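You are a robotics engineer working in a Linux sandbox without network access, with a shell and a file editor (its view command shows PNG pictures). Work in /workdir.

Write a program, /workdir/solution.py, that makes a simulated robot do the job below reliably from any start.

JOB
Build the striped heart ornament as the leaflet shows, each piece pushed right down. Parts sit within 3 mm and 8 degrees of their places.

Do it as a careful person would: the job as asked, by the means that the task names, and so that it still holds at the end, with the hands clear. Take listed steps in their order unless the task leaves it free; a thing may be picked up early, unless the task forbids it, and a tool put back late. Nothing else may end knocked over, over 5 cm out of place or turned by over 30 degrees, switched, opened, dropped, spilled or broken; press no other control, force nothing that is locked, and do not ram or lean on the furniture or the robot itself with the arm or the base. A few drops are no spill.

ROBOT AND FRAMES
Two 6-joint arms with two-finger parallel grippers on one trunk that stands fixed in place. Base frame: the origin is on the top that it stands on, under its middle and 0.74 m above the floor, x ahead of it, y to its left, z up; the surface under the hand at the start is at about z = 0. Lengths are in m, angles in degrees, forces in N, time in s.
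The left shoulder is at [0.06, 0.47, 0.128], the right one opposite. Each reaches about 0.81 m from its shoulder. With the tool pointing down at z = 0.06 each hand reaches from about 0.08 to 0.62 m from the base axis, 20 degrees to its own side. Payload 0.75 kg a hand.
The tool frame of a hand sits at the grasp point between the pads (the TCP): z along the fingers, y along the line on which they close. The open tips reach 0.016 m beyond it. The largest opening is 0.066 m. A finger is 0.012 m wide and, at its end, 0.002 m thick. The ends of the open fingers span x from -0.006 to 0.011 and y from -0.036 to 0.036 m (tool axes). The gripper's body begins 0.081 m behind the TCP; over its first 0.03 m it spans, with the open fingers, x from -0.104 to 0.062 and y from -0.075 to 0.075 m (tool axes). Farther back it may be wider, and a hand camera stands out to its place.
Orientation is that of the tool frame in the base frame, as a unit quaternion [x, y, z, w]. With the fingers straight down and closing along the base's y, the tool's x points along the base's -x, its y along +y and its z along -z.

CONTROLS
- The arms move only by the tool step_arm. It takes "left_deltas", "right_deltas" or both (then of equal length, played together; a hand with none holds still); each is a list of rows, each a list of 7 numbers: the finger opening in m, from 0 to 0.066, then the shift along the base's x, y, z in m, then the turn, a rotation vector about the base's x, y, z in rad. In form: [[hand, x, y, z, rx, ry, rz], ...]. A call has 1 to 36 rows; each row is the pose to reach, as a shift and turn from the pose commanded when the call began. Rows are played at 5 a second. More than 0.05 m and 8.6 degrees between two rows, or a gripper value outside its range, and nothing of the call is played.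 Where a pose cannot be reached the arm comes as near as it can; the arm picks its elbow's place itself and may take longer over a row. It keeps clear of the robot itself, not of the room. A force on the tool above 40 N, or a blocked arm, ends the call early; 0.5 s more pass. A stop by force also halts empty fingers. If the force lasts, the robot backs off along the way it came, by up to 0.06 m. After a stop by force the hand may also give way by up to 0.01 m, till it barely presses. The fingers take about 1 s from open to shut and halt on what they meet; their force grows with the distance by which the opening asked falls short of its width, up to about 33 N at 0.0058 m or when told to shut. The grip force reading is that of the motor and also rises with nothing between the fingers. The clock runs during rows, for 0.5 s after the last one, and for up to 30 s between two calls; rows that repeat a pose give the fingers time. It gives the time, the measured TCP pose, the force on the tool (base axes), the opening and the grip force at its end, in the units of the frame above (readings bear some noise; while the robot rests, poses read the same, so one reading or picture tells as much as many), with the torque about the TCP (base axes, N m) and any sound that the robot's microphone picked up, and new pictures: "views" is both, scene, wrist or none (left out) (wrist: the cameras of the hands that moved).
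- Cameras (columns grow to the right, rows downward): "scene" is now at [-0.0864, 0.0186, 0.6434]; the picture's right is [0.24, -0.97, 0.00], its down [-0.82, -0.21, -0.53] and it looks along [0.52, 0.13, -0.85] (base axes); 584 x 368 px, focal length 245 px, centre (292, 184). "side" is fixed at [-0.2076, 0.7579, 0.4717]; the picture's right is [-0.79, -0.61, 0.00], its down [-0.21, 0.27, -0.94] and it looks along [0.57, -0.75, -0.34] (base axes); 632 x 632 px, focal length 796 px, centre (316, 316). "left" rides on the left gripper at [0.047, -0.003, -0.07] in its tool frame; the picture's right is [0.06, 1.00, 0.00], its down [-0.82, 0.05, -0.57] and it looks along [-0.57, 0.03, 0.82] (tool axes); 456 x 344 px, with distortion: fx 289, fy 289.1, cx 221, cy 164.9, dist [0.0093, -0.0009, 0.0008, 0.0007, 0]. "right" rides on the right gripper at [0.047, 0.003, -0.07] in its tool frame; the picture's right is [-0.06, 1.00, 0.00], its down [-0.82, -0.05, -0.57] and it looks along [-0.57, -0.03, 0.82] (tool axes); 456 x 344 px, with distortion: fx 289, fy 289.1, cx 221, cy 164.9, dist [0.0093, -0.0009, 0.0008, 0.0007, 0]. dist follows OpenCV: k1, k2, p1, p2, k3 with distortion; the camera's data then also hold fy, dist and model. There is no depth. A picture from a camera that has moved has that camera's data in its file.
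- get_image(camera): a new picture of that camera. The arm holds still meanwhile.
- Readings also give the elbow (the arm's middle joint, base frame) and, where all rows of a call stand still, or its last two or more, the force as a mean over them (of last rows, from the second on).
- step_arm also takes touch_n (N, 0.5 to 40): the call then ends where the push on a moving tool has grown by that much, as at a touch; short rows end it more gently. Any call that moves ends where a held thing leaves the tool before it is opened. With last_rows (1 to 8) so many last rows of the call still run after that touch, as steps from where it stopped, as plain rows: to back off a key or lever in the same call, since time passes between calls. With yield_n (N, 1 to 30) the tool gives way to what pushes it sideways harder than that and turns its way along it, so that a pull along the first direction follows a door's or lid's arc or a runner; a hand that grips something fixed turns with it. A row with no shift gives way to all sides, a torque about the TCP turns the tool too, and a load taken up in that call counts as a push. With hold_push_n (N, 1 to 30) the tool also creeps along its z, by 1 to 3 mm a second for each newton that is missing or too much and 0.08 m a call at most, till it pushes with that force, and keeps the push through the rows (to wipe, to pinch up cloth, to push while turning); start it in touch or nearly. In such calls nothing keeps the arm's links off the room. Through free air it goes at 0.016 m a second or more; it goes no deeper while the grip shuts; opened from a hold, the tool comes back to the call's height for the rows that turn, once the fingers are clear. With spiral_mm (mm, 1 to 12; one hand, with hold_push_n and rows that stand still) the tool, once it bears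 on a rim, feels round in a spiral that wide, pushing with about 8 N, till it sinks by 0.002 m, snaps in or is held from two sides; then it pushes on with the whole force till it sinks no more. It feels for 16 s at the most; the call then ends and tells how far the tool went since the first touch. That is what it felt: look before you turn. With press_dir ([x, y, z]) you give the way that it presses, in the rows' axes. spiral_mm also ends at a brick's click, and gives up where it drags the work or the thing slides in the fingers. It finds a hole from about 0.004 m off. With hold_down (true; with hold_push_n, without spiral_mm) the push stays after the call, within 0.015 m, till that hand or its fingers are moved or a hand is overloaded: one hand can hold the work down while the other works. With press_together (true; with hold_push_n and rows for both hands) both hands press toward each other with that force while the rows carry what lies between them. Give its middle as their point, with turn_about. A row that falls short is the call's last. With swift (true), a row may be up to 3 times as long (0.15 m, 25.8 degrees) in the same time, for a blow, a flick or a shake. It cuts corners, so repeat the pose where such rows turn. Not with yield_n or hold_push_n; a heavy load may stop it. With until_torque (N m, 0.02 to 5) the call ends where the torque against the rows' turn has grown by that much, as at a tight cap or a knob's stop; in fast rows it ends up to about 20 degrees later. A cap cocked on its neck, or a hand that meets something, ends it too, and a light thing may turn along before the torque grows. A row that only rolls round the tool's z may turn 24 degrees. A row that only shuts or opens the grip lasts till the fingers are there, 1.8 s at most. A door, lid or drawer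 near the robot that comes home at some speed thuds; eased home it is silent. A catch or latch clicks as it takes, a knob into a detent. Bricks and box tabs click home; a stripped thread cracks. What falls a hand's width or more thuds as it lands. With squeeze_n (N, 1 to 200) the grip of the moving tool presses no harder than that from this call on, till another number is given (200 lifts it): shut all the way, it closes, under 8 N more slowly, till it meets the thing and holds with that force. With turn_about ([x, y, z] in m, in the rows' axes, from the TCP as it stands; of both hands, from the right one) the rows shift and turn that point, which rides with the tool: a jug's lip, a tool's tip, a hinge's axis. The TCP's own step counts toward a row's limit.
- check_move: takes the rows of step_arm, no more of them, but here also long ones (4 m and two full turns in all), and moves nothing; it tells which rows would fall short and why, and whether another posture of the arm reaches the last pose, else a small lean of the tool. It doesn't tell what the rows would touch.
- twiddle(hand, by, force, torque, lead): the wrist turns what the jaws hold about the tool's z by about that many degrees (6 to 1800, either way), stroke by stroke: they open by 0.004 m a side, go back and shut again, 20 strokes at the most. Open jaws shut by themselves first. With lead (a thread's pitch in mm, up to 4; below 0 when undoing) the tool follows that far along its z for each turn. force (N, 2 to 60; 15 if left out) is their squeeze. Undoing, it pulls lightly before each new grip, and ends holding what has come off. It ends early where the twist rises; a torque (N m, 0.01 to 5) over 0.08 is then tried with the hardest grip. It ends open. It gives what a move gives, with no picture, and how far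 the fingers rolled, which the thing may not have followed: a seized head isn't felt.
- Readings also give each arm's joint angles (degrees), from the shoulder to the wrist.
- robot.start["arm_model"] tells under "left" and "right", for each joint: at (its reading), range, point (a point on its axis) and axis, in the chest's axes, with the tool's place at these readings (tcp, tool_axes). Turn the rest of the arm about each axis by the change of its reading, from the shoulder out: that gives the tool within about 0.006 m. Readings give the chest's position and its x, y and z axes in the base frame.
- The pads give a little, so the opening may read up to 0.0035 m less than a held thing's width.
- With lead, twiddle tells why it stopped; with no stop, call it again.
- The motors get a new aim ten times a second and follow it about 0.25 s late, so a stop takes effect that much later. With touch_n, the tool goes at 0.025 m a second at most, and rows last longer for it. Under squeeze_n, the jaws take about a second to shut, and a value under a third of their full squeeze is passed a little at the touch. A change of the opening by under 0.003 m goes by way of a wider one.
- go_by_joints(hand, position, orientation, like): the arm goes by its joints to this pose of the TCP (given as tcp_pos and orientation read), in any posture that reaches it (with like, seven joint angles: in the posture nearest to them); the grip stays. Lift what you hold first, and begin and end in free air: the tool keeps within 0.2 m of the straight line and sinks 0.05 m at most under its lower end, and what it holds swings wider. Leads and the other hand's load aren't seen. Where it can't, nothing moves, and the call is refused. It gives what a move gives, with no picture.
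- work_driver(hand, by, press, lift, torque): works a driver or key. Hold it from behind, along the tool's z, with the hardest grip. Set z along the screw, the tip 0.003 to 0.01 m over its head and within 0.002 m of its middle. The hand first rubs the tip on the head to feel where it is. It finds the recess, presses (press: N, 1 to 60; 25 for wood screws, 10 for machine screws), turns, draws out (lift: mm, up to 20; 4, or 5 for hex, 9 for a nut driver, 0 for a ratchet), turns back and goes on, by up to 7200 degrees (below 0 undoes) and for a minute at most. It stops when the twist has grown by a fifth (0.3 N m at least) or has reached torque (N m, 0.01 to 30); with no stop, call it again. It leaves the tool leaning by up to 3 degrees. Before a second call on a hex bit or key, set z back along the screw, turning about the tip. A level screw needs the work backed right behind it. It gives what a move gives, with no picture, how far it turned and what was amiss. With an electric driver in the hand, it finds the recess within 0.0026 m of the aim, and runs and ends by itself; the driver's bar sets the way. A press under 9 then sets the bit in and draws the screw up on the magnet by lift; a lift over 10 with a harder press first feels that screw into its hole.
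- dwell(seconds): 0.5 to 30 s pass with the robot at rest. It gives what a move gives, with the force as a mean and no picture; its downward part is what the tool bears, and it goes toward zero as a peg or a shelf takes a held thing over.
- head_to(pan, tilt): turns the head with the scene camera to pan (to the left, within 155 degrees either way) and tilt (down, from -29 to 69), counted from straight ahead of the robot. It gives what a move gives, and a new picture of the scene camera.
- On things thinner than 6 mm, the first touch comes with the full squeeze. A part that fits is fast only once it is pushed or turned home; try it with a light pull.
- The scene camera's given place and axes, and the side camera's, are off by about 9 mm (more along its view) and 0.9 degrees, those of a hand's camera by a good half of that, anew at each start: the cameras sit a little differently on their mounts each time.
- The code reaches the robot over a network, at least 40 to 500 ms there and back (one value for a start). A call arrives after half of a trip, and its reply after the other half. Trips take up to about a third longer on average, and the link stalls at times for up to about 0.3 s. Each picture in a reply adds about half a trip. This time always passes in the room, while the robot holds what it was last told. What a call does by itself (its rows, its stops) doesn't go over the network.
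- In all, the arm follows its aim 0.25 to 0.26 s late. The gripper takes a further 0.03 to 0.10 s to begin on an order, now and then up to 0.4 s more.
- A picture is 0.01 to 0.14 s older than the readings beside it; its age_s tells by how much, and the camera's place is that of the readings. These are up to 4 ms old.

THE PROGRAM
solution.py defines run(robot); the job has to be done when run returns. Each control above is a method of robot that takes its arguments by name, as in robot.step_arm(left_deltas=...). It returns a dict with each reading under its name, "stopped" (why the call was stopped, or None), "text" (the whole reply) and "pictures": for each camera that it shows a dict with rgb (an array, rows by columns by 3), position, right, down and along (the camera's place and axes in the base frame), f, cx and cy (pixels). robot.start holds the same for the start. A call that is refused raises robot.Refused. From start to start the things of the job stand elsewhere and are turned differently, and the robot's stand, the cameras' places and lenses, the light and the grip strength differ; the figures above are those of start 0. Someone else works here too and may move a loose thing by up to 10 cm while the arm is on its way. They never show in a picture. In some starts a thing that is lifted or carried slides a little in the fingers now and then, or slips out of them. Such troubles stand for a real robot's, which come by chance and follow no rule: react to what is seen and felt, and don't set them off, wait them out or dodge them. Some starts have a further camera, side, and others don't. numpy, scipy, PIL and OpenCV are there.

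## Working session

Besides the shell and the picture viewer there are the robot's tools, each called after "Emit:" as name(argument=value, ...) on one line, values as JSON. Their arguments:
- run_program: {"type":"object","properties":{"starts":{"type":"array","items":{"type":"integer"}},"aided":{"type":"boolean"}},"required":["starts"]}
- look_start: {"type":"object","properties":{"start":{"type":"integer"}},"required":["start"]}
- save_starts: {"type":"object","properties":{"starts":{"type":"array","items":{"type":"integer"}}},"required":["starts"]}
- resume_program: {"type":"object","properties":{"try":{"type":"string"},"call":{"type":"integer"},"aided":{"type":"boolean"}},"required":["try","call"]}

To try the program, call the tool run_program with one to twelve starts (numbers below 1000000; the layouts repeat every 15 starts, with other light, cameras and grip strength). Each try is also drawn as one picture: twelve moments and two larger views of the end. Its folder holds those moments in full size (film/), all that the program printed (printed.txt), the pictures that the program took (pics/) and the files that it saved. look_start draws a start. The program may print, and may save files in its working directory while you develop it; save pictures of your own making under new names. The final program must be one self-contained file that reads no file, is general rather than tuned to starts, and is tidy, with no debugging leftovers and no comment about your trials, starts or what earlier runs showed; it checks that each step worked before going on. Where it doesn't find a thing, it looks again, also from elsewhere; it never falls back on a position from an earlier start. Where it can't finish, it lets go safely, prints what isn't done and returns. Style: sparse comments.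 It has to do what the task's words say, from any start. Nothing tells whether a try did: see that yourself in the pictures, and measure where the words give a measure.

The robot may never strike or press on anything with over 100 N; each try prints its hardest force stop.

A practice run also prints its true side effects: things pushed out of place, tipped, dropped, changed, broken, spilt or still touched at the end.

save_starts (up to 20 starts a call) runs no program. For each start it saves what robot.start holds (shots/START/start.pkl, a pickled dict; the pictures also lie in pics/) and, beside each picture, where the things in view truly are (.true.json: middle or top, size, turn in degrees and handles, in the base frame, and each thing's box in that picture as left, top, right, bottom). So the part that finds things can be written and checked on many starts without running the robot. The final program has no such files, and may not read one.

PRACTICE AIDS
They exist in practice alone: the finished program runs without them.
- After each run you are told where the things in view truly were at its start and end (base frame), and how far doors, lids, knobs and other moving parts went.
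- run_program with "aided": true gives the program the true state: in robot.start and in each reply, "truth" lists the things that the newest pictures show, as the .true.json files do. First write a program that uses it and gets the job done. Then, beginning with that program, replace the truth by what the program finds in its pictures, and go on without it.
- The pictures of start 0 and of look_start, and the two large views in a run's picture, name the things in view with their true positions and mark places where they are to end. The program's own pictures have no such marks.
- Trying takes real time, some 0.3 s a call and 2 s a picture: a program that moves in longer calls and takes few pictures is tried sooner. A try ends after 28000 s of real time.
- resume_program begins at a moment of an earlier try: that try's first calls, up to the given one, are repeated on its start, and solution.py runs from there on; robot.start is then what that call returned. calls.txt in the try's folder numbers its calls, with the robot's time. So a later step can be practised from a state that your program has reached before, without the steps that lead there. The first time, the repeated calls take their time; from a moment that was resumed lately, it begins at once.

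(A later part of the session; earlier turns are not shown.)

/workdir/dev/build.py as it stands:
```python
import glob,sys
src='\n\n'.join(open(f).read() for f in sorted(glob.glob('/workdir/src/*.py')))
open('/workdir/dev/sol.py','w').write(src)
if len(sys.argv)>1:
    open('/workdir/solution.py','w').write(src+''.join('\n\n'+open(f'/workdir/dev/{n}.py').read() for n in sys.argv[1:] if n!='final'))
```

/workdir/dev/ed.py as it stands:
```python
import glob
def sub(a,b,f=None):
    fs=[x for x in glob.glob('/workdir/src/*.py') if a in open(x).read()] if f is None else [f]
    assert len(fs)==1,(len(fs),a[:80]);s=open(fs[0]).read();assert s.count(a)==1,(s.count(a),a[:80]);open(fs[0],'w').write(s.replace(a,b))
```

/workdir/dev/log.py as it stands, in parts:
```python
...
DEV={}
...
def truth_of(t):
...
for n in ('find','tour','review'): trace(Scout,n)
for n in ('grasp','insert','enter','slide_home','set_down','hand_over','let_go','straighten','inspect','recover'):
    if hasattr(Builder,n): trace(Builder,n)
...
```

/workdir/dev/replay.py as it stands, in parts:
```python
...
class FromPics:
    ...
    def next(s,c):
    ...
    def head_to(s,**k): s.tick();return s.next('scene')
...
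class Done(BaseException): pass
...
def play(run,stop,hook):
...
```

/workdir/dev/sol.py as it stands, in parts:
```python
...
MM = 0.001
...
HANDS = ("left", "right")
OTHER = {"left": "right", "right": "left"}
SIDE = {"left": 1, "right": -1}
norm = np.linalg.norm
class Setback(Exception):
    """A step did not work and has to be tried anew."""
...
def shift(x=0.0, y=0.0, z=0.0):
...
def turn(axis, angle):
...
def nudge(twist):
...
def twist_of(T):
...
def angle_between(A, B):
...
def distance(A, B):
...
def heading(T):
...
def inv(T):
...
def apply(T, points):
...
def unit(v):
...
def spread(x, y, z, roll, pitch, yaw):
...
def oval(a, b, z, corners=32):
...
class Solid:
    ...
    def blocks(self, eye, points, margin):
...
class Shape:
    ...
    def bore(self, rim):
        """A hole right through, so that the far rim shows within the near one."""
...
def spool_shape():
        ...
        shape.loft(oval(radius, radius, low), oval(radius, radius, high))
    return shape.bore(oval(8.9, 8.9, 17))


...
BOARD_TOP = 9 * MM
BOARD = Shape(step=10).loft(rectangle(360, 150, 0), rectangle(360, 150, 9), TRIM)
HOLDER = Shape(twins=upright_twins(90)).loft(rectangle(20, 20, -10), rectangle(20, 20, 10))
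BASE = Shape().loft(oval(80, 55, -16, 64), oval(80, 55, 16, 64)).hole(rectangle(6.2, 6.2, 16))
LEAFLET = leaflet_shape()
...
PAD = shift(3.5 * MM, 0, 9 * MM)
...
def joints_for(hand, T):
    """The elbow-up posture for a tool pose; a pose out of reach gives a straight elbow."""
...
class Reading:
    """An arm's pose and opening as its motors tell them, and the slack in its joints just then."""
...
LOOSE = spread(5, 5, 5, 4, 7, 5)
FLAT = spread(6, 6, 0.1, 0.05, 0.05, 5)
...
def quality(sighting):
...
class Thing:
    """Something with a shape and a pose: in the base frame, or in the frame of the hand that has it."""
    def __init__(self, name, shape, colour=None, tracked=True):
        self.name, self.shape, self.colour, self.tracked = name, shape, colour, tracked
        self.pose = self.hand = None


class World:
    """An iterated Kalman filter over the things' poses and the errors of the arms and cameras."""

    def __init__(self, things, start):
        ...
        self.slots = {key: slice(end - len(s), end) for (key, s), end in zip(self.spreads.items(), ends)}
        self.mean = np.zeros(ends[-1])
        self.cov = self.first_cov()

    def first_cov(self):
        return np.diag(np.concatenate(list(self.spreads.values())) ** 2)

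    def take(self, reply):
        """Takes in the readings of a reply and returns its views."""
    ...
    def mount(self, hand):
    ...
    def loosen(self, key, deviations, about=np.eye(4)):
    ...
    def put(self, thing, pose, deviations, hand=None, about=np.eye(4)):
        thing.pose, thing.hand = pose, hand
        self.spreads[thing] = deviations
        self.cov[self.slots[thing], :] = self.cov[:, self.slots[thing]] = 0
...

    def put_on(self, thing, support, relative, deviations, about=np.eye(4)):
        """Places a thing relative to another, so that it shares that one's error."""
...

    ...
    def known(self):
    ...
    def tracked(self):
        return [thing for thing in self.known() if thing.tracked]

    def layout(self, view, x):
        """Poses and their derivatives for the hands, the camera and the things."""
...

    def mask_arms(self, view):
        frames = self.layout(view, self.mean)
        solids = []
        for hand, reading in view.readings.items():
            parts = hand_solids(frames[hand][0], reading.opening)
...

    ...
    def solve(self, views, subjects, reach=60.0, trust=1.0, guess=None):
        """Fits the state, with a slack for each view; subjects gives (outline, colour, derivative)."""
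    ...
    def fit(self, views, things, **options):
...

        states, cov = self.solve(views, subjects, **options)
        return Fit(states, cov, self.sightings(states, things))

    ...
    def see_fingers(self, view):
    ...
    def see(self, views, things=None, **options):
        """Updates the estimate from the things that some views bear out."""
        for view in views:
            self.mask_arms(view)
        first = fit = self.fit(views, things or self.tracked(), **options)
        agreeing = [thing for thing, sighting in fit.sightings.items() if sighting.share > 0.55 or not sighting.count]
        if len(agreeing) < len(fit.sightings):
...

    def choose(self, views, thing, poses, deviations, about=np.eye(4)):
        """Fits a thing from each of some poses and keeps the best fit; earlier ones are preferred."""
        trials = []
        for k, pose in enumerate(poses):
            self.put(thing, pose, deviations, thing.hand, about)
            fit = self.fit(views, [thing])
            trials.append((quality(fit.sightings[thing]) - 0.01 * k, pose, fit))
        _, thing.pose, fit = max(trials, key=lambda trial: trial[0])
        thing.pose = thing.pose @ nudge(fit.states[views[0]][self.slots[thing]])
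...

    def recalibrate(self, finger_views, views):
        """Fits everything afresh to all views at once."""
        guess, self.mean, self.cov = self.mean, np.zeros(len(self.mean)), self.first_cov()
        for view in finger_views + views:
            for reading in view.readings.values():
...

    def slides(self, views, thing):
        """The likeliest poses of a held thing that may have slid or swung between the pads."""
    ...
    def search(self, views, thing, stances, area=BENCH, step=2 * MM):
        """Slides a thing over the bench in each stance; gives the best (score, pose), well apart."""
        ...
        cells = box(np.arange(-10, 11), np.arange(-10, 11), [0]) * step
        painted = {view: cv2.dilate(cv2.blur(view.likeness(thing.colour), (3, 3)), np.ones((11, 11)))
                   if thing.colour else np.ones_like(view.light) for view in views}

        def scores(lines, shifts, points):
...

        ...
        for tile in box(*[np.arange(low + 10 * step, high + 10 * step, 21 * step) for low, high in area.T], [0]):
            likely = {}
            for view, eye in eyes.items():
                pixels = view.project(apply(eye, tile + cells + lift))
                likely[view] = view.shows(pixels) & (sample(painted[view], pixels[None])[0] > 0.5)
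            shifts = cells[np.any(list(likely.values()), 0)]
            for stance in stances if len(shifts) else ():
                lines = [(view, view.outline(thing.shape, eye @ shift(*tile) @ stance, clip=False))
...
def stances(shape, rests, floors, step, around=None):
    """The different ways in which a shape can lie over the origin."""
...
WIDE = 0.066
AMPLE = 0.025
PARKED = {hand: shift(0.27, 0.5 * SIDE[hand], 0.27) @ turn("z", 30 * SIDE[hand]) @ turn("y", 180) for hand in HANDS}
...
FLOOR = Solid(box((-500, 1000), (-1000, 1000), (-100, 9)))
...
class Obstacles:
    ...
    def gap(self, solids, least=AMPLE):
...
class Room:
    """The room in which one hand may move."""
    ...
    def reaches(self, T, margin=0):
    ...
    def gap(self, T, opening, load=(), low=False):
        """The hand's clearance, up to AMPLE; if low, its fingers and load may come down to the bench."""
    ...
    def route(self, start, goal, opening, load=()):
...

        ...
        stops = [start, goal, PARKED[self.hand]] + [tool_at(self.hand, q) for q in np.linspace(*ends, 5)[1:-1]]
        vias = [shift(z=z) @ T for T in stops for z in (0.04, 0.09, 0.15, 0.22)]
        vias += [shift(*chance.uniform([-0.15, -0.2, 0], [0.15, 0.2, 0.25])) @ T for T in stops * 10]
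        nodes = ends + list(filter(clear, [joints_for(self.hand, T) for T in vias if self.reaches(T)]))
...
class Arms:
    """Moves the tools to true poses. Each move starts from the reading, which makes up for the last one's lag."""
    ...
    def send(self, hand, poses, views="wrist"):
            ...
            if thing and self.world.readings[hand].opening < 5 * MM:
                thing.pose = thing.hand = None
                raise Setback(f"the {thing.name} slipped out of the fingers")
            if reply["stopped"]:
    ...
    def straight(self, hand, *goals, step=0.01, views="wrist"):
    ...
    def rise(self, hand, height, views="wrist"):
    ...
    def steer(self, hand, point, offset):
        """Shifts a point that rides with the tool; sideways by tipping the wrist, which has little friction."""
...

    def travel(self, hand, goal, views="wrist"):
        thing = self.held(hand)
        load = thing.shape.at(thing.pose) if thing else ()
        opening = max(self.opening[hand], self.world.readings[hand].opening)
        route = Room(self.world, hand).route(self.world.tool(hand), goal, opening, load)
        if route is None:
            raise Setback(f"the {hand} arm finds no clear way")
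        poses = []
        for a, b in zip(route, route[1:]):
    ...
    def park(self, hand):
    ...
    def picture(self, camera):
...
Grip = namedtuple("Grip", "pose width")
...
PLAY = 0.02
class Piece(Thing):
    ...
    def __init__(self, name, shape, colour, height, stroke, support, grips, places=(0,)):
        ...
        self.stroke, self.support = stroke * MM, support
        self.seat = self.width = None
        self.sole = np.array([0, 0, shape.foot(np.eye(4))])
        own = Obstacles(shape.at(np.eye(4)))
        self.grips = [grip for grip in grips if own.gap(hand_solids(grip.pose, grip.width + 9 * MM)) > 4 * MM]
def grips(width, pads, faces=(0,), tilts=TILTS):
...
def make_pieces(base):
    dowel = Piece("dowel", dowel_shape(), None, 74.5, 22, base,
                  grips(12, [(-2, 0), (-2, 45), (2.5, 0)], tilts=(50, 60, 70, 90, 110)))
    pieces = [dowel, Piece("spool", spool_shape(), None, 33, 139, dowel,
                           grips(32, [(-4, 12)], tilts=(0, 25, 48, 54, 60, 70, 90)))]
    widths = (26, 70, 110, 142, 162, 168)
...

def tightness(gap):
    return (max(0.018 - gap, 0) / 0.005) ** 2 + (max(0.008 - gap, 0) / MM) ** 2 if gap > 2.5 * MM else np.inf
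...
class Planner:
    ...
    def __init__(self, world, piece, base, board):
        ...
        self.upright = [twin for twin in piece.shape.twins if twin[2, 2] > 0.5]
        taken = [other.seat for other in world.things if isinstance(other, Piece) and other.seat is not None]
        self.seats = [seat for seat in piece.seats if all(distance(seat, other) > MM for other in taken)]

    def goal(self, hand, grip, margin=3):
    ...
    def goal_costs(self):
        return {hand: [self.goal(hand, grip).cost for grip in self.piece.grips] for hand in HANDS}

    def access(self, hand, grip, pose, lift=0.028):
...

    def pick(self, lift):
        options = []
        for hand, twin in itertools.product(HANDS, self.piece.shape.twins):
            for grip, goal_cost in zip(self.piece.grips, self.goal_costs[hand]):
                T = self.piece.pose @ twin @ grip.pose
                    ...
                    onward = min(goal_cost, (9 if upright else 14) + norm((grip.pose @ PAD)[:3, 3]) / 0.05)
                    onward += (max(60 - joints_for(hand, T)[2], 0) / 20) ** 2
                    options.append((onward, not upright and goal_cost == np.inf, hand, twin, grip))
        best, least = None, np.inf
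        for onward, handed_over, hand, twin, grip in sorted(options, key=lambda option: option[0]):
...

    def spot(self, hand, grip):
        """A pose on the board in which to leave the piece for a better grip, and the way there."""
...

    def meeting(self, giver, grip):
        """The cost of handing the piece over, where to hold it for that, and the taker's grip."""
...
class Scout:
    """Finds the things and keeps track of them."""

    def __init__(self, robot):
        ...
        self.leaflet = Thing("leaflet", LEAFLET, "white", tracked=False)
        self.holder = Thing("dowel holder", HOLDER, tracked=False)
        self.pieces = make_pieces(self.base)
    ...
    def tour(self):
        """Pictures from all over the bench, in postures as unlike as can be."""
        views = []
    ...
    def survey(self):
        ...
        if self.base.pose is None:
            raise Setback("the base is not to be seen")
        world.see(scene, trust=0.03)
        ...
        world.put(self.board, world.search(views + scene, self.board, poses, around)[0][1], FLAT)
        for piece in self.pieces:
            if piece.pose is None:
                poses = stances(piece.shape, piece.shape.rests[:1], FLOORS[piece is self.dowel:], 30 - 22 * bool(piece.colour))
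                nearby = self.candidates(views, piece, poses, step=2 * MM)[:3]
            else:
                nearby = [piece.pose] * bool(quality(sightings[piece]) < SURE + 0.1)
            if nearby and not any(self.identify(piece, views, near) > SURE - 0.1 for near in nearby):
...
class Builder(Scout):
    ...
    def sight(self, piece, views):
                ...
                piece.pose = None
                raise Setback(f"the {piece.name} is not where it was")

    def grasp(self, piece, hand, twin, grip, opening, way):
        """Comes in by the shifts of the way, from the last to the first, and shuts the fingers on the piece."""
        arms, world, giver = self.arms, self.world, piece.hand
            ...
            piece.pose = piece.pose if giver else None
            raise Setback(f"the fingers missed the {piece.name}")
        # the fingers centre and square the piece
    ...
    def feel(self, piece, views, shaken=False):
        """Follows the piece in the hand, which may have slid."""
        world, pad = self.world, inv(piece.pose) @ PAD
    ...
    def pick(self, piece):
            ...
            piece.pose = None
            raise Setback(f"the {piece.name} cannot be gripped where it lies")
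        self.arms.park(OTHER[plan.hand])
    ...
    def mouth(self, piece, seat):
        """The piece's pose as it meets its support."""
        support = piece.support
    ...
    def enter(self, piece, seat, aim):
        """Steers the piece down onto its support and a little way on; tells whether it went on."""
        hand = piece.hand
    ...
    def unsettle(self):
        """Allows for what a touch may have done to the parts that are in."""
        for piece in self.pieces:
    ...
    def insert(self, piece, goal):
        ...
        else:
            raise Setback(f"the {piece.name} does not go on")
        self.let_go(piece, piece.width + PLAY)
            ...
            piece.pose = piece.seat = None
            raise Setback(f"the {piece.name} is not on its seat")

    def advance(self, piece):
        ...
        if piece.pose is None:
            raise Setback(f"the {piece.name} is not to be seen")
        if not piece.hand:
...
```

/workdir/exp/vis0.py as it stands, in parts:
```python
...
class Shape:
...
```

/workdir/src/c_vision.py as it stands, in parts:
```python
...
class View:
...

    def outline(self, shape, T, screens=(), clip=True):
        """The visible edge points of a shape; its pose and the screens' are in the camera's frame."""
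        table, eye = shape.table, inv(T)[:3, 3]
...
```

```bash
cd /workdir/dev && python3 - <<'E'
from ed import sub
sub("shape.bore(oval(8.9, 8.9, 17))","shape.bore(oval(9, 9, 17))")
# ---- world
sub("""        self.pose = self.hand = None


class World""","""        self.pose = self.hand = None
        self.lost = False


class World""")
sub("""        self.mean = np.zeros(ends[-1])
        self.cov = self.first_cov()

    def first_cov(self):
        return np.diag(np.concatenate(list(self.spreads.values())) ** 2)
""","""        self.forget_errors()

    def forget_errors(self):
        self.cov = np.diag(np.concatenate(list(self.spreads.values())) ** 2)
        self.mean = np.zeros(len(self.cov))
""")
sub("""        guess, self.mean, self.cov = self.mean, np.zeros(len(self.mean)), self.first_cov()
""","""        guess = self.mean
        self.forget_errors()
""")
sub("        thing.pose, thing.hand = pose, hand\n","        thing.pose, thing.hand, thing.lost = pose, hand, False\n")
sub("""    def put_on(self""","""    def lose(self, thing):
        thing.pose, thing.hand, thing.lost = self.pose(thing), None, True

    def put_on(self""")
sub("if thing.tracked]","if thing.tracked and not thing.lost]")
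sub("""    def mask_arms(self, view):
        frames = self.layout(view, self.mean)
        solids = []
""","""    def mask(self, view, things=()):
        \"\"\"Marks where the arms and some things are in a picture.\"\"\"
        frames = self.layout(view, self.mean)
        solids = [part for thing in things for part in thing.shape.at(frames[thing][0])]
""")
sub("""        states, cov = self.solve(views, subjects, **options)
""","""        for view in views:
            self.mask(view)
        states, cov = self.solve(views, subjects, **options)
""")
sub("""        for view in views:
            self.mask_arms(view)
        first = fit""","""        first = fit""")
sub('''    def choose(self, views, thing, poses, deviations, about=np.eye(4)):
        """Fits a thing from each of some poses and keeps the best fit; earlier ones are preferred."""
        trials = []
        for k, pose in enumerate(poses):
            self.put(thing, pose, deviations, thing.hand, about)
            fit = self.fit(views, [thing])
            trials.append((quality(fit.sightings[thing]) - 0.01 * k, pose, fit))
''','''    def choose(self, views, thing, poses, deviations, about=np.eye(4), favour=0.01):
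        """Fits a thing from each of some poses and keeps the best fit; the first pose is favoured."""
        trials = []
        for pose, reach in itertools.product(poses, (5, 30)):
            self.put(thing, pose, deviations, thing.hand, about)
            fit = self.fit(views, [thing], reach=reach)
            sighting = fit.sightings[thing]
            merit = quality(sighting) * sighting.count / (sighting.count + 8 * len(views))
            trials.append((merit + favour * (pose is poses[0]), pose, fit))
''')
sub("""        for view in views:
            self.mask_arms(view)
        eyes =""","""        for view in views:
            self.mask(view, [other for other in self.known() if other is not thing and not other.lost
                             and other.shape not in (BOARD, BASE) and thing.tracked])
        eyes =""")
sub("""        painted = {view: cv2.dilate(cv2.blur(view.likeness(thing.colour), (3, 3)), np.ones((11, 11)))
                   if thing.colour else np.ones_like(view.light) for view in views}
""","""        hints = {view: view.hints(thing.colour) if thing.tracked else np.ones_like(view.light) for view in views}
""")
sub("""            likely = {}
            for view, eye in eyes.items():
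                pixels = view.project(apply(eye, tile + cells + lift))
                likely[view] = view.shows(pixels) & (sample(painted[view], pixels[None])[0] > 0.5)
            shifts = cells[np.any(list(likely.values()), 0)]
""","""            likely, votes = {}, 0
            for view, eye in eyes.items():
                pixels = view.project(apply(eye, tile + cells + lift))
                likely[view] = view.shows(pixels) & (sample(hints[view], pixels[None])[0] > 0.5)
                votes += 3 * likely[view] - view.shows(pixels)
            shifts = cells[votes > 0]
""")
sub("""    def outline(self, shape, T, screens=(), clip=True):
""","""    def hints(self, colour):
        \"\"\"Over 0.5 where the middle of a thing may be: near its colour or, for bare wood, near edges.\"\"\"
        if colour:
            return cv2.dilate(cv2.blur(self.likeness(colour), (3, 3)), np.ones((11, 11)))
        return cv2.dilate(self.ridges.max(0), np.ones((31, 31)))

    def outline(self, shape, T, screens=(), clip=True):
""")
# ---- room
sub("""        vias = [shift(z=z) @ T for T in stops for z in (0.04, 0.09, 0.15, 0.22)]
""","""        vias = [shift(z=z) @ T for T in stops for z in (0.04, 0.09, 0.15, 0.22)] + [T @ shift(z=-0.07) for T in stops]
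""")
# ---- arms
sub("""                thing.pose = thing.hand = None
                raise""","""                self.world.lose(thing)
                raise""")
# ---- pieces
sub("""        self.seat = self.width = None
""","""        self.seat = self.width = None
        self.lifts = 0
""")
sub("grips(12, [(-2, 0), (-2, 45), (2.5, 0)], tilts=(50, 60, 70, 90, 110))","grips(12, [(-2, 0), (-2, 45), (3.5, 0), (3.5, 45)], tilts=(50, 60, 72, 90, 108))")
sub("tilts=(0, 25, 48, 54, 60, 70, 90)","tilts=(0, 25, 48, 52, 56, 60, 70, 90)")
sub("""        return {hand: [self.goal(hand, grip).cost for grip in self.piece.grips] for hand in HANDS}
""","""        swings = [PAD @ turn("y", angle) @ inv(PAD) for angle in (-3, 3)]
        return {hand: [max(self.goal(hand, Grip(grip.pose @ swing, grip.width)).cost for swing in swings)
                       for grip in self.piece.grips] for hand in HANDS}
""")
sub("""    def pick(self, lift):
        options = []
""","""    def pick(self, lift):
        \"\"\"The best way to grip the piece; the more often it was lifted in vain, the more the choice varies.\"\"\"
        options, chance = [], np.random.default_rng(self.piece.lifts)
""")
sub("""                    onward += (max(60 - joints_for(hand, T)[2], 0) / 20) ** 2
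""","""                    onward += (max(60 - joints_for(hand, T)[2], 0) / 20) ** 2
                    onward += chance.uniform(0, max(self.piece.lifts - 1, 0))
""")
sub("""        taken = [other.seat for other in world.things if isinstance(other, Piece) and other.seat is not None]
        self.seats = [seat for seat in piece.seats if all(distance(seat, other) > MM for other in taken)]
""","""        self.seats = free_seats(world, piece)
""")
sub("""def tightness(gap):""","""def free_seats(world, piece):
    taken = [other.seat for other in world.things if isinstance(other, Piece) and other.seat is not None]
    return [seat for seat in piece.seats if all(distance(seat, other) > MM for other in taken)]


def tightness(gap):""")
E
cat > ../src/h_scout.py <<'E'
# ---------------------------------------------------------------- looking

TOUR = [(0.32, 0.03), (0.3, 0.1), (0.44, 0.1), (0.44, 0.28), (0.22, 0.28), (0.16, 0.08), (0.3, 0.18), (0.32, 0.0)]
FLOORS = (0, BOARD_TOP)
BASE_TOP = 0.041
SURE = 0.7
LIKELY = 0.55


class Scout:
    """Finds the things and keeps track of them."""

    def __init__(self, robot):
        self.base = Thing("base", BASE, "stone")
        self.board = Thing("board", BOARD, tracked=False)
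        self.leaflet = Thing("leaflet", LEAFLET, "white", tracked=False)
        self.holder = Thing("dowel holder", HOLDER, tracked=False)
        self.pieces = make_pieces(self.base)
        self.dowel = self.pieces[0]
        self.world = World([self.base, self.board, self.leaflet, self.holder] + self.pieces, robot.start)
        self.robot, self.arms = robot, Arms(robot, self.world)
        self.finger_views = [view for view in self.world.take(robot.start) if view.camera in HANDS]
        self.pans = itertools.cycle((0, 15, -15))

    def overview(self, turn_head=False):
        for hand in HANDS:
            self.arms.park(hand)
        if turn_head:
            return self.world.take(self.robot.head_to(pan=next(self.pans), tilt=57))
        return self.arms.picture("scene")

    def viewpoints(self, hand, point, *reaches):
        room = Room(self.world, hand, other_parked=True)
        return [T for reach in reaches for T in viewpoints(self.world.mount(hand), point, reach)
                if room.reaches(T, 7) and room.gap(T, WIDE) >= AMPLE]

    def visit(self, hand, viewpoint):
        self.arms.park(OTHER[hand])
        return self.arms.travel(hand, viewpoint, opening=WIDE)

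    def tour(self):
        """Pictures from all over the bench, in postures as unlike as can be."""
        views = []
        for hand in HANDS:
            used = [self.world.readings[hand].q]

            def novelty(T):
                q = joints_for(hand, T)
                return norm((q - used) * [1, 1, 1, 0.7, 1, 0.4], axis=1).min() - 0.1 * abs(q[5] - used[-1][5])

            for x, y in TOUR:
                options = self.viewpoints(hand, np.array([x, y * SIDE[hand], 0.02]), 0.34, 0.39)
                if options:
                    views += self.visit(hand, max(options, key=novelty))
                    used.append(self.world.readings[hand].q)
        return views

    def close_views(self, point, reach, steepness=0.82, hands=HANDS):
        """Two slanting pictures of a point from different sides, by the nearer hand if it can."""
        screens = [part for thing in self.world.tracked() for part in thing.shape.at(self.world.pose(thing))]
        for hand in sorted(hands, key=lambda hand: -point[1] * SIDE[hand]):
            options = []
            for T in self.viewpoints(hand, point, reach, reach + 0.06):
                eye = (T @ self.world.mount(hand))[:3, 3]
                side = unit(eye - point)
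                near = point[None] + 0.06 * side
                if not any(solid.blocks(apply(inv(U), eye), apply(inv(U), near), 0.01)[0] for solid, U in screens):
                    options.append((T, side, 3 * norm(eye - point) + 4 * abs(side[2] - steepness)))
            if options:
                views, last = [], np.zeros(3)
                for _ in range(2):
                    here = self.world.readings[hand].q
                    T, last, _ = min(options, key=lambda option: option[2] + 3 * max(option[1] @ last, 0.6)
                                     + norm(joints_for(hand, option[0]) - here) / 400)
                    views += self.visit(hand, T)
                self.world.see(views)
                return views
        return []

    def candidates(self, views, thing, rests=None, floors=FLOORS):
        if not views:
            return []
        step = np.clip(0.6 / thing.shape.radius, 7.5, 15)
        poses = stances(thing.shape, thing.shape.rests[:rests], floors, step)
        return [pose for score, pose in self.world.search(views, thing, poses) if score > 0.15]

    def overlaps(self, piece):
        others = [part for thing in self.world.known() if thing not in (piece, self.holder, self.board, piece.support)
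                  and not thing.lost for part in thing.shape.at(self.world.pose(thing))]
        return Obstacles(others + [(FLOOR, shift(z=-BOARD_TOP))]).gap(piece.shape.at(piece.pose)) < -5 * MM

    def identify(self, piece, views, near):
        """Works out how a piece lies near a pose, flat or else propped up; tells how well that fits."""
        shape, area, poses = piece.shape, near[:2, 3] + np.array([[-0.02], [0.02]]), [near]
        flat = [stances(shape, [rest], FLOORS + (BASE_TOP,), 5) for rest in shape.rests]
        propped = [stances(shape, [turn("y", slant) @ rest for slant in (15, 30, 45)], (0, 0.01, 0.025), 7.5)
                   for rest in shape.rests]
        for ways in (flat, propped):
            poses += [pose for way in ways for _, pose in self.world.search(views, piece, way, area)[:1]]
            sighting = self.world.choose(views, piece, poses, LOOSE)
            score = quality(sighting) * (sighting.count > 60 and not self.overlaps(piece))
            if not 0.25 < score < SURE:
                break
            poses = [piece.pose]
        return score

    def locate(self, piece, leads, views=None):
        """Follows some leads till one shows the piece for sure, or else takes the best."""
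        best, least = None, LIKELY
        for near in leads:
            piece.pose = None
            shown = views or self.close_views(near[:3, 3], 0.23 if self.world.surveyed else 0.3)
            score = self.identify(piece, shown, near) if shown else 0
            if score > least:
                best, least = piece.pose, score
            if score > SURE:
                return
            piece.pose = None
        if best is not None:
            self.world.put(piece, best, 0.4 * LOOSE)

    def seat_under(self, piece, pose):
        seats = [seat for seat in free_seats(self.world, piece) if norm((pose - self.base.pose @ seat)[:2, 3]) < 0.012]
        return seats[0] if seats else None

    def leads(self, piece, last):
        seat = None if last is None else self.seat_under(piece, last)
        if seat is not None:
            yield self.base.pose @ seat
        yield from self.candidates(self.overview(), piece, floors=[BOARD_TOP / 2])[:2]
        if last is not None:
            views = self.close_views(np.r_[last[:2, 3], 0.02], 0.3)
            yield from self.candidates(views, piece, floors=FLOORS + (BASE_TOP,))[:2]
        if seat is not None:
            yield self.base.pose @ shift(z=piece.stroke) @ seat
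        yield from self.candidates(self.tour(), piece, floors=FLOORS + (BASE_TOP,))[:4]

    def find(self, piece):
        last, piece.pose = piece.pose, None
        self.world.surveyed = self.dowel.pose is not None
        self.locate(piece, self.leads(piece, last))
        self.world.surveyed = self.dowel.pose is not None

    def glance(self, scene):
        """Takes a first guess at the things from one picture of the head."""
        world = self.world
        for thing in world.things:
            thing.pose = None
        world.forget_errors()
        world.put(self.leaflet, world.search(scene, self.leaflet, stances(LEAFLET, LEAFLET.rests, [0], 4, 0))[0][1], FLAT)
        for thing in [self.base] + [piece for piece in self.pieces if piece.colour]:
            for pose in self.candidates(scene, thing, 1, [BOARD_TOP])[:1]:
                world.put(thing, pose, FLAT if thing is self.base else LOOSE)
        if self.base.pose is None:
            raise Setback("the base is not to be seen")
        world.see(scene, trust=0.03)

    def settle(self, views, thing, near, reach):
        poses = stances(thing.shape, thing.shape.rests, [0], 1, heading(near))
        self.world.put(thing, self.world.search(views, thing, poses, near[:2, 3] + [[-reach], [reach]])[0][1], FLAT)

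    def survey(self):
        """Finds the things, and learns the errors of the arms and cameras from them."""
        world, scene = self.world, self.overview(turn_head=True)
        self.glance(scene)
        for view in self.finger_views:
            world.see_fingers(view)
        # arms whose errors are not yet known keep farther from the leaflet
        leaflet, self.leaflet.pose = self.leaflet.pose, self.leaflet.pose @ shift(-0.04)
        views = self.tour()
        self.leaflet.pose = leaflet
        for view in views:
            world.see([view], trust=0.03)
        views += scene
        sightings = world.recalibrate(self.finger_views, views)
        if quality(sightings[self.base]) < SURE:
            raise Setback("the pictures do not agree on the base")
        self.settle(views, self.leaflet, shift(*leaflet[:3, 3]) @ turn("z", heading(self.base.pose) % 180 - 90), 0.06)
        doubtful = [piece for piece in self.pieces if piece not in sightings or quality(sightings[piece]) < SURE + 0.1]
        for piece in doubtful:
            piece.lost = True
        for piece in reversed(doubtful):
            if piece.pose is not None:
                self.locate(piece, [piece.pose], views)
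            if piece.pose is None:
                self.locate(piece, self.candidates(views, piece, 1, FLOORS[piece is self.dowel:])[:3], views)
        world.surveyed = self.dowel.pose is not None
        if world.surveyed:
            foot = shift(*self.dowel.pose[:2, 3], BOARD_TOP + 0.01)
            world.put(self.holder, foot @ turn("z", heading(self.dowel.pose)), FLAT)
        world.recalibrate(self.finger_views, views)
        self.settle(views, self.board, self.base.pose, 0.1)

    def review(self, wanted):
        """Checks from the head whether pieces were moved, and makes sure of where the wanted one is."""
        world, scene = self.world, self.overview()
        lying = [piece for piece in self.pieces if piece in world.tracked() and piece.colour and piece.seat is None]
        for piece, sighting in world.fit(scene, lying, reach=3).sightings.items():
            if sighting.count > 30 and sighting.share < 0.4:
                for pose in self.candidates(scene, piece, floors=[BOARD_TOP / 2])[:1]:
                    if distance(pose, piece.pose) < 0.15:
                        piece.pose, piece.lost = pose, True
        for piece in (self.dowel, wanted):
            if piece.pose is None or piece.lost:
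                self.find(piece)
            if piece.pose is None:
                raise Setback(f"the {piece.name} is not to be seen")
E
```

```text
(no output)
```

```bash
cd /workdir/dev && python3 - <<'E'
from ed import sub
sub("""        for piece in (self.dowel, wanted):
            if piece.pose is None or piece.lost:
                self.find(piece)
            if piece.pose is None:
                raise Setback(f"the {piece.name} is not to be seen")
""","""        for piece in self.pieces:
            if piece.lost or piece is wanted and piece.pose is None:
                self.find(piece)
        if wanted.pose is None:
            raise Setback(f"the {wanted.name} is not to be seen")
""")
sub("        last, piece.pose = piece.pose, None\n","        last, piece.pose, piece.lost = piece.pose, None, False\n")
sub("""    def travel(self, hand, goal, views="wrist"):
        thing = self.held(hand)
        load = thing.shape.at(thing.pose) if thing else ()
        opening = max(self.opening[hand], self.world.readings[hand].opening)
        route = Room(self.world, hand).route(self.world.tool(hand), goal, opening, load)
        if route is None:
            raise Setback(f"the {hand} arm finds no clear way")
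""","""    def travel(self, hand, goal, views="wrist", opening=None):
        room, start, thing = Room(self.world, hand), self.world.tool(hand), self.held(hand)
        load = thing.shape.at(thing.pose) if thing else ()
        if opening and not thing and room.gap(start, WIDE) > 0.01:
            self.opening[hand] = float(opening)
        opening = max(self.opening[hand], self.world.readings[hand].opening)
        route = room.route(start, goal, opening, load)
        if route is None:
            if room.gap(shift(z=0.02) @ start, opening, load) > room.gap(start, opening, load):
                self.rise(hand, 0.02, "none")
            raise Setback(f"the {hand} arm finds no clear way")
""")
E
cat > ../src/i_job.py <<'E'
# ---------------------------------------------------------------- building

GRIPPED = spread(2, 0.4, 2, 0.6, 3, 0.6)
CREEP = spread(0.3, 0.05, 0.3, 0.1, 0.4, 0.1)
LEAN = spread(0.15, 0.15, 0.1, 0.7, 0.7, 1.2)
SEATED = spread(0.5, 0.5, 0.15, 0.4, 0.4, 2)
UNCHECKED = spread(0.7, 0.7, 1, 0.7, 0.7, 2)
AIMS = np.array([[0, 0, 0], [0, 0, 0], [1.3, 0, 0], [-1.3, 0, 0], [0, 1.3, 0], [0, -1.3, 0]]) * MM
TOLERANCE = 2 * MM


class Builder(Scout):
    def planner(self, piece):
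        return Planner(self.world, piece, self.base, self.board)

    def sight(self, piece, views):
        """Follows a piece that is about to be gripped, or was just let go."""
        sighting, expected = self.world.see(views)[piece], piece.pose
        if sighting.count > 20 and quality(sighting) < LIKELY:
            if quality(self.world.choose(views, piece, [expected], LOOSE)) < LIKELY + 0.1:
                piece.pose = expected
                if not piece.hand:
                    self.world.lose(piece)
                    raise Setback(f"the {piece.name} is not where it was")

    def grasp(self, piece, hand, twin, grip, opening, way):
        """Comes in by the shifts of the way, from the last to the first, and shuts the fingers on the piece."""
        arms, world, (near, far) = self.arms, self.world, way

        def target(step):
            return shift(*step) @ world.pose(piece) @ twin @ grip.pose

        world.loosen(piece, 0.2 * LOOSE)
        planned = target(far)
        views = arms.travel(hand, planned, opening=opening)
        for step in ((near + far) / 2, near, near / 3, 0 * near, 0 * near, 0 * near):
            self.sight(piece, views)
            if distance(planned, target(far)) > 0.012 or angle_between(planned, target(far)) > 12:
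                raise Setback(f"the {piece.name} has shifted")
            views = arms.straight(hand, target(step), step=0.01 if step.any() else 0.004)
            if distance(world.tool(hand), target(0 * near)) < 2 * MM:
                break
        grasp = inv(world.pose(piece) @ twin) @ world.tool(hand)
        arms.grip(hand, 0)
        if not -6 * MM < world.readings[hand].opening - grip.width < 3 * MM:
            arms.grip(hand, opening)
            if not piece.hand:
                world.lose(piece)
            arms.straight(hand, *[shift(*step) @ world.tool(hand) for step in way], views="none")
            raise Setback(f"the fingers missed the {piece.name}")
        # the fingers centre and square the piece
        slide = twist_of(inv(grip.pose @ PAD) @ grasp @ PAD) * [1, 0, 1, 0, 1, 0]
        held = PAD @ inv(grip.pose @ PAD @ nudge(slide))
        world.put(piece, held, GRIPPED, hand, inv(held) @ PAD)
        piece.width = grip.width

    def feel(self, piece, views, shaken=False):
        """Follows the piece in the hand, which may have slid."""
        world, pad = self.world, inv(piece.pose) @ PAD
        world.loosen(piece, 0.5 * GRIPPED if shaken else CREEP, pad)
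        if quality(world.see(views)[piece]) < SURE + 0.1:
            world.choose(views, piece, [piece.pose] + world.slides(views, piece), GRIPPED, pad, favour=0.07)

    def pick(self, piece):
        threaded = self.seat_under(piece, piece.pose) is not None
        plan = self.planner(piece).pick(0.028 + threaded * piece.stroke)
        piece.lifts += 1
        if plan is None:
            self.world.lose(piece)
            raise Setback(f"the {piece.name} cannot be gripped where it lies")
        self.arms.park(OTHER[plan.hand])
        self.grasp(piece, *plan)
        tool = self.world.tool(plan.hand)
        self.arms.rise(plan.hand, plan.way[0][2] + 0.01, "none")
        self.feel(piece, self.arms.straight(plan.hand, shift(*plan.way[1]) @ tool), shaken=True)

    def carry(self, piece, pose, head=False):
        views = self.arms.travel(piece.hand, pose @ inv(piece.pose))
        self.feel(piece, views + (self.arms.picture("scene") if head else []), shaken=True)

    def bring(self, piece, pose):
        self.feel(piece, self.arms.straight(piece.hand, pose @ inv(piece.pose)))

    def let_go(self, piece, opening):
        hand = piece.hand
        self.world.put(piece, self.world.pose(piece), 0.4 * LOOSE)
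        self.arms.grip(hand, opening)

    def set_down(self, piece, pose, opening, way):
        hand, (near, far) = piece.hand, way
        self.carry(piece, shift(*far) @ pose)
        for step in (near, near / 3):
            self.bring(piece, shift(*step) @ pose)
        self.press(piece, pose[2, 3] - 0.012, 3 * MM)
        self.let_go(piece, opening)
        self.sight(piece, self.arms.straight(hand, *[shift(*step) @ self.world.tool(hand) for step in way]))

    def hand_over(self, piece, meeting):
        giver, taker, width = piece.hand, OTHER[piece.hand], piece.width
        self.carry(piece, meeting.place)
        self.bring(piece, meeting.place)
        back = -(meeting.place @ meeting.twin @ meeting.grip.pose)[:3, 2]
        self.grasp(piece, taker, meeting.twin, meeting.grip, meeting.grip.width + PLAY, (0.035 * back, 0.09 * back))
        self.arms.grip(giver, width + 0.012)
        self.arms.straight(giver, self.world.tool(giver) @ shift(z=-0.07), views="none")
        self.arms.park(giver)
        self.feel(piece, self.arms.picture(taker), shaken=True)

    def height(self, piece):
        return self.world.pose(piece)[2, 3]

    def press(self, piece, lowest, push=5 * MM):
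        """Lowers the held piece till the soft arm lags by the push, eases off, and tells whether it was stopped."""
        lag = 0
        while lag < push and self.height(piece) > lowest:
            before = self.height(piece)
            self.arms.rise(piece.hand, -3 * MM)
            sunk = before - self.height(piece)
            lag = lag + 3 * MM - sunk if sunk < 2 * MM else 0
        if lag >= push:
            self.feel(piece, self.arms.rise(piece.hand, lag))
        return lag >= push

    def mouth(self, piece, seat):
        """The piece's pose as it meets its support."""
        support = piece.support
        relative = seat if support is self.base else inv(support.seat) @ seat
        return support.pose @ shift(z=piece.stroke) @ relative

    def enter(self, piece, seat, aim):
        """Steers the piece down onto its support and a little way on; tells whether it went on."""
        def miss():
            return apply(self.mouth(piece, seat), piece.sole + aim) - apply(self.world.pose(piece), piece.sole)

        for height in (0.022, 0.014):
            self.bring(piece, shift(z=height) @ self.mouth(piece, seat))
        for height in (0.009, 0.006, 0.0045, 0.0035, 0.003, 0.003, 0.003):
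            sole = apply(self.world.pose(piece), piece.sole)
            self.feel(piece, self.arms.steer(piece.hand, sole, np.r_[miss()[:2], min(miss()[2] + height, 0)]))
            if angle_between(self.world.pose(piece), self.mouth(piece, seat)) > 5:
                return False
            if miss()[2] > -6 * MM and norm(miss()[:2]) < 0.6 * MM:
                break
        stopped = self.press(piece, self.mouth(piece, seat)[2, 3] - 6.5 * MM, 6.5 * MM)
        if not stopped:
            self.feel(piece, self.arms.picture(piece.hand))
        return miss()[2] > 5 * MM

    def slide_home(self, piece, seat):
        hand, home = piece.hand, self.base.pose @ seat
        while self.height(piece) - home[2, 3] > 7 * MM:
            before = self.height(piece) - home[2, 3]
            left = max(before - 0.02, 4 * MM)
            self.arms.straight(hand, shift(z=left) @ home @ inv(piece.pose), step=0.004)
            if self.height(piece) - home[2, 3] > (before + left) / 2 + MM:
                break
        self.press(piece, home[2, 3] - 0.012)
        return self.height(piece) - home[2, 3] < 4 * MM

    def unsettle(self, deviations=SEATED):
        """Allows for what a touch may have done to the parts that are in."""
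        for piece in self.pieces:
            if piece is self.dowel and piece.seat is not None:
                self.world.loosen(piece, LEAN, shift(*piece.sole))
            elif piece.seat is not None:
                relative = inv(piece.support.seat) @ piece.seat
                swing = np.clip((heading(inv(piece.support.pose) @ piece.pose) + 90) % 180 - 90, -6, 6)
                self.world.put_on(piece, piece.support, relative @ turn("z", swing), deviations, shift(*piece.sole))

    def count_in(self, piece, seat):
        piece.seat = seat
        if piece is self.dowel:
            self.world.put_on(piece, self.base, seat, LEAN, shift(*piece.sole))
        self.unsettle()

    def release(self, piece, seat):
        """Lets go of a seated piece; a top piece first pulls the stack upright, as the dowel has play."""
        hand, home = piece.hand, self.base.pose @ seat
        for _ in range(5 if piece in self.pieces[-3:] else 0):
            offset = (home - self.world.pose(piece))[:3, 3] * [1, 1, 0]
            if norm(offset) < 0.7 * MM:
                break
            self.world.see(self.arms.steer(hand, self.world.pose(piece)[:3, 3], offset))
        self.let_go(piece, piece.width + PLAY)
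        self.count_in(piece, seat)
        self.arms.rise(hand, piece.stroke + 0.03, "none")

    def insert(self, piece, goal):
        arms, world, hand = self.arms, self.world, piece.hand
        held = piece.pose @ inv(goal.twin)
        world.put(piece, held, 0.5 * GRIPPED, hand, inv(held) @ PAD)
        above = shift(z=0.035) @ self.mouth(piece, goal.seat)
        tool = above @ inv(piece.pose)
        back, aside = -unit(tool[:3, 2] * [1, 1, 0]), tool[:3, 1] * -np.sign(tool[0, 1])
        self.carry(piece, shift(*0.035 * (back + aside)) @ above, head=True)
        for aim in AIMS:
            if angle_between(piece.pose, held) > 6 or distance(piece.pose, held) > 8 * MM:
                return
            self.bring(piece, above)
            entered = self.enter(piece, goal.seat, aim)
            self.unsettle()
            if entered and self.slide_home(piece, goal.seat):
                break
            self.withdraw(piece)
        else:
            piece.balked = True
            raise Setback(f"the {piece.name} does not go on")
        self.release(piece, goal.seat)
        views = arms.travel(hand, shift(*0.02 * back) @ shift(z=0.04 - 0.7 * piece.sole[2]) @ tool)
        if quality(world.see(views + arms.picture("scene"))[piece]) < 0.45:
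            self.count_out(piece)

    def count_out(self, piece):
        piece.seat = None
        self.world.lose(piece)
        raise Setback(f"the {piece.name} is not on its seat")

    def withdraw(self, piece):
        """Lifts a held piece straight off its support, if it is on it."""
        seat = self.seat_under(piece, self.world.pose(piece))
        for _ in range(0 if seat is None else 3):
            height = self.height(piece) - self.mouth(piece, seat)[2, 3]
            if height < 0.012:
                self.arms.rise(piece.hand, 0.04 - height, "none")
        self.feel(piece, self.arms.picture(piece.hand) + self.arms.picture("scene"), shaken=True)

    def fetch(self, piece):
        self.review(piece)
        seat = self.seat_under(piece, piece.pose)
        if seat is not None and distance(piece.pose, self.base.pose @ seat) < 4 * MM and any(
                angle_between(piece.pose @ twin, self.base.pose @ seat) < 16 for twin in piece.shape.twins):
            self.count_in(piece, seat)
            self.push_down(piece)
        else:
            self.pick(piece)

    def deliver(self, piece):
        self.arms.park(OTHER[piece.hand])
        planner, grip = self.planner(piece), Grip(inv(piece.pose), piece.width)
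        goal, balked, piece.balked = planner.goal(piece.hand, grip, margin=0), piece.balked, False
        if goal.cost < 16 * piece.lifts and not balked:
            return self.insert(piece, goal)
        spot = planner.spot(piece.hand, grip, piece.shape.rests[:1] if piece is not self.dowel else [])
        meeting = None if spot else planner.meeting(piece.hand, grip)[1]
        if meeting:
            return self.hand_over(piece, meeting)
        spot = spot or planner.spot(piece.hand, grip, piece.shape.rests[piece is self.dowel:])
        if spot:
            return self.set_down(piece, *spot)
        piece.lifts += 1
        raise Setback(f"no better grip on the {piece.name} is to be had")

    def push_down(self, piece):
        """Takes hold of a piece on its seat again, to press and centre it."""
        seat, piece.seat = piece.seat, None
        plan = self.planner(piece).pick(0.028 + piece.stroke)
        piece.seat = seat
        if plan:
            self.arms.park(OTHER[plan.hand])
            piece.seat = None
            self.grasp(piece, *plan)
            self.feel(piece, self.arms.picture(plan.hand))
            self.press(piece, (self.base.pose @ seat)[2, 3] - 0.012)
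            self.release(piece, seat)

    def inspect(self):
        """How far each piece is from its place, as both hands see it."""
        middle = apply(self.base.pose, np.array([0, 0, 0.11]))
        self.unsettle(UNCHECKED)
        views = [view for hand in HANDS for view in self.close_views(middle, 0.32, 0.55, [hand])] + self.overview()
        self.unsettle(UNCHECKED)
        sightings = self.world.see(views)
        for lobe in self.pieces[-2:]:
            if quality(sightings[lobe]) < LIKELY:
                self.count_out(lobe)
        return {piece: distance(piece.pose, self.base.pose @ piece.seat) for piece in self.pieces}

    def recover(self):
        for hand in HANDS:
            if not self.arms.held(hand) and not self.arms.opening[hand]:
                self.arms.grip(hand, max(self.world.readings[hand].opening + 0.012, 0.03))
        for piece in filter(None, map(self.arms.held, HANDS)):
            self.withdraw(piece)

    def build(self):
        """Works till the ornament is whole or patience runs out; returns what is not done."""
        setbacks, touch_ups, troubled = 0, 0, False
        while setbacks < 30 and max(piece.lifts for piece in self.pieces) < 12:
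            piece = next((piece for piece in self.pieces if piece.seat is None), None)
            try:
                if troubled:
                    self.recover()
                troubled = False
                if self.board.pose is None:
                    self.survey()
                elif piece:
                    self.deliver(piece) if piece.hand else self.fetch(piece)
                else:
                    errors = self.inspect()
                    if max(errors.values()) < TOLERANCE or touch_ups == 4:
                        return [f"the {piece.name} is {error / MM:.0f} mm off"
                                for piece, error in errors.items() if error > 3 * MM]
                    touch_ups += 1
                    self.push_down(max(self.pieces[-2:], key=errors.get))
            except Setback:
                setbacks, troubled = setbacks + 1, True
        missing = [f"the {piece.name} is not in place" for piece in self.pieces if piece.seat is None]
        return missing or ["the ornament could not be checked"]

    def clear_away(self, hand):
        piece = self.arms.held(hand)
        if piece:
            self.withdraw(piece)
            rests = piece.shape.rests[piece is self.dowel:]
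            spot = self.planner(piece).spot(hand, Grip(inv(piece.pose), piece.width), rests)
            if spot:
                self.set_down(piece, *spot)
            else:
                self.arms.park(hand)
                self.press(piece, 0, 3 * MM)
                self.let_go(piece, WIDE)
        self.arms.park(hand)


def run(robot):
    builder = Builder(robot)
    for fault in builder.build():
        print("Not done:", fault)
    for hand in HANDS * 2:
        try:
            builder.clear_away(hand)
        except Setback as reason:
            print(f"The {hand} hand is not clear: {reason}")
E
python3 - <<'E'
from ed import sub
sub("        self.lifts = 0\n","        self.lifts, self.balked = 0, False\n")
s=open('../src/g_pieces.py').read()
a=s.index("    def spot(self");b=s.index("    def meeting(self")
s=s[:a]+'''    def spot(self, hand, grip, rests):
        """A pose on the board in which to leave the piece for a better grip, and the way there."""
        shape, here = self.piece.shape, self.world.pose(self.piece)
        lying = [rest @ twin for rest in rests for twin in shape.twins if (rest @ twin @ grip.pose)[2, 2] < -0.3]
        if not lying:
            return None
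        rest = min(lying, key=lambda T: (T @ grip.pose)[2, 2])
        easy = [(taker, other) for taker in HANDS for other, cost in zip(self.piece.grips, self.goal_costs[taker])
                if cost < min(self.goal_costs[taker]) + 0.5]
        grid = itertools.product(np.linspace(-0.3, 0.3, 16), np.linspace(-0.1, 0.1, 6), range(0, 360, 30))
        poses = [shift(x, y, BOARD_TOP - shape.foot(rest)) @ turn("z", angle) @ rest for x, y, angle in grid]
        poses = [self.board.pose @ T for T in poses if (np.abs(apply(T, shape.corners)[:, :2]) < [0.32, 0.14]).all()]
        best, least = None, np.inf
        for T in sorted(poses, key=lambda T: distance(T, here) + angle_between(T, here) * MM):
            if least > 0.5 and self.rooms[hand].things.gap(shape.at(T)) > 0.015:
                cost, opening, way = self.access(hand, grip, shift(z=3 * MM) @ T)
                if cost < least and rest[2, 2] > 0.5:
                    cost += min([self.access(taker, other, T @ twin)[0]
                                 for taker, other in easy for twin in self.upright] + [20])
                if cost < least:
                    best, least = (T, opening, way), cost
        return best

'''+s[b:]
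open('../src/g_pieces.py','w').write(s)
E
sed -i "s/'straighten','inspect'/'push_down','release','withdraw','inspect'/" log.py
python3 build.py && cat > t4.py <<'E'
from replay import *
import cProfile,pstats
class Fake(FromPics):
    def step_arm(s,**k): raise Done()
    def get_image(s,**k): return s.sc
    def head_to(s,**k): s.sc=s.next('scene');return s.sc
run=sys.argv[1];F=Fake(run,99);Arms.park=lambda s,h:None
def tour(s):
    V=[]
    for h in HANDS: s.world.readings[h]=Reading(h,PARKED[h],.066)
    for h in HANDS:
        while F.files and h in F.files[0]: V+=s.world.take(F.next(h))
        s.world.readings[h]=Reading(h,PARKED[h],.066)
    return V
Scout.tour=tour
ov=Scout.overview
def overview(s,**k):
    for h in HANDS: s.world.readings[h]=Reading(h,PARKED[h],.066)
    return ov(s,**k)
Scout.overview=overview
def go():
    try: sol.run(F)
    except Done: pass
    b=sol.DEV['b']
    for t in (b.leaflet,b.board): print(sol.truth_of(t))
if len(sys.argv)>2: cProfile.run('go()','/tmp/p');pstats.Stats('/tmp/p').sort_stats('cumtime').print_stats('sol.py',16)
else: go()
print(open('log.txt').read())
E
python3 t4.py 014_start1 p | cut -c1-170
```

```text
le[196.   -2.9   1.2] lean[0. 0.] yaw89.9
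bo[40.  2.  0.] lean[0. 0.] yaw0.0
Wed Dec 23 00:29:52 2026    /tmp/p

         28946879 function calls (28945675 primitive calls) in 94.603 seconds

   Ordered by: cumulative time
   List reduced from 479 to 165 due to restriction <'sol.py'>
   List reduced from 165 to 16 due to restriction <16>

   ncalls  tottime  percall  cumtime  percall filename:lineno(function)
        1    0.000    0.000   94.670   94.670 /workdir/dev/sol.py:1876(run)
        1    0.002    0.002   94.105   94.105 /workdir/dev/sol.py:1836(build)
        1    0.000    0.000   93.653   93.653 /workdir/dev/sol.py:1504(survey)
       17    1.144    0.067   77.836    4.579 /workdir/dev/sol.py:912(search)
       10    0.003    0.000   60.672    6.067 /workdir/dev/sol.py:1422(candidates)
    32722    0.253    0.000   43.133    0.001 /workdir/dev/sol.py:922(scores)
   119506    1.008    0.000   42.686    0.000 /workdir/dev/sol.py:923(<genexpr>)
    86784   23.770    0.000   41.499    0.000 /workdir/dev/sol.py:605(agreement)
    48918    8.341    0.000   33.517    0.001 /workdir/dev/sol.py:509(outline)
        1    0.001    0.001   22.166   22.166 /workdir/dev/sol.py:1486(glance)
       36    0.003    0.000   15.328    0.426 /workdir/dev/sol.py:824(fit)
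       42    0.460    0.011   13.344    0.318 /workdir/dev/sol.py:790(solve)
        2    0.000    0.000   12.339    6.169 /workdir/dev/sol.py:1449(locate)
        2    0.000    0.000   12.337    6.169 /workdir/dev/sol.py:1434(identify)
   109202    3.620    0.000    8.656    0.000 /workdir/dev/sol.py:611(contrast)
   175448    6.321    0.000    8.448    0.000 /workdir/dev/sol.py:430(project)


1 recal ba5056:96/93 pu1052:93/92 bl1155:96/94 wh1675:98/95 te1544:94/88 pi2588:88/82 r11320:92/89 r21794:93/89
1    choose sp -> 1981:83/77 sp[ -15.6 -170.3   25.7] lean[ 0.3 -0.4] yaw89.7
1    identify sp -> 0.800 sp[ -15.6 -170.3   25.7] lean[ 0.3 -0.4] yaw89.7
1    choose do -> 1366:82/76 do[-55.4 145.1  91.6] lean[ 0.3 -0.4] yaw89.4
1    identify do -> 0.787 do[-55.4 145.1  91.6] lean[ 0.3 -0.4] yaw89.4
1 recal ba5063:96/93 do1180:85/82 sp1984:82/78 pu1050:94/92 bl1156:96/93 wh1675:98/95 te1497:96/94 pi2589:88/82 r11320:92/89 r21794:93/89
1 == review do t=94
2 == grasp do left 50/[-2.  0.  0.] 0.032 t=95
```

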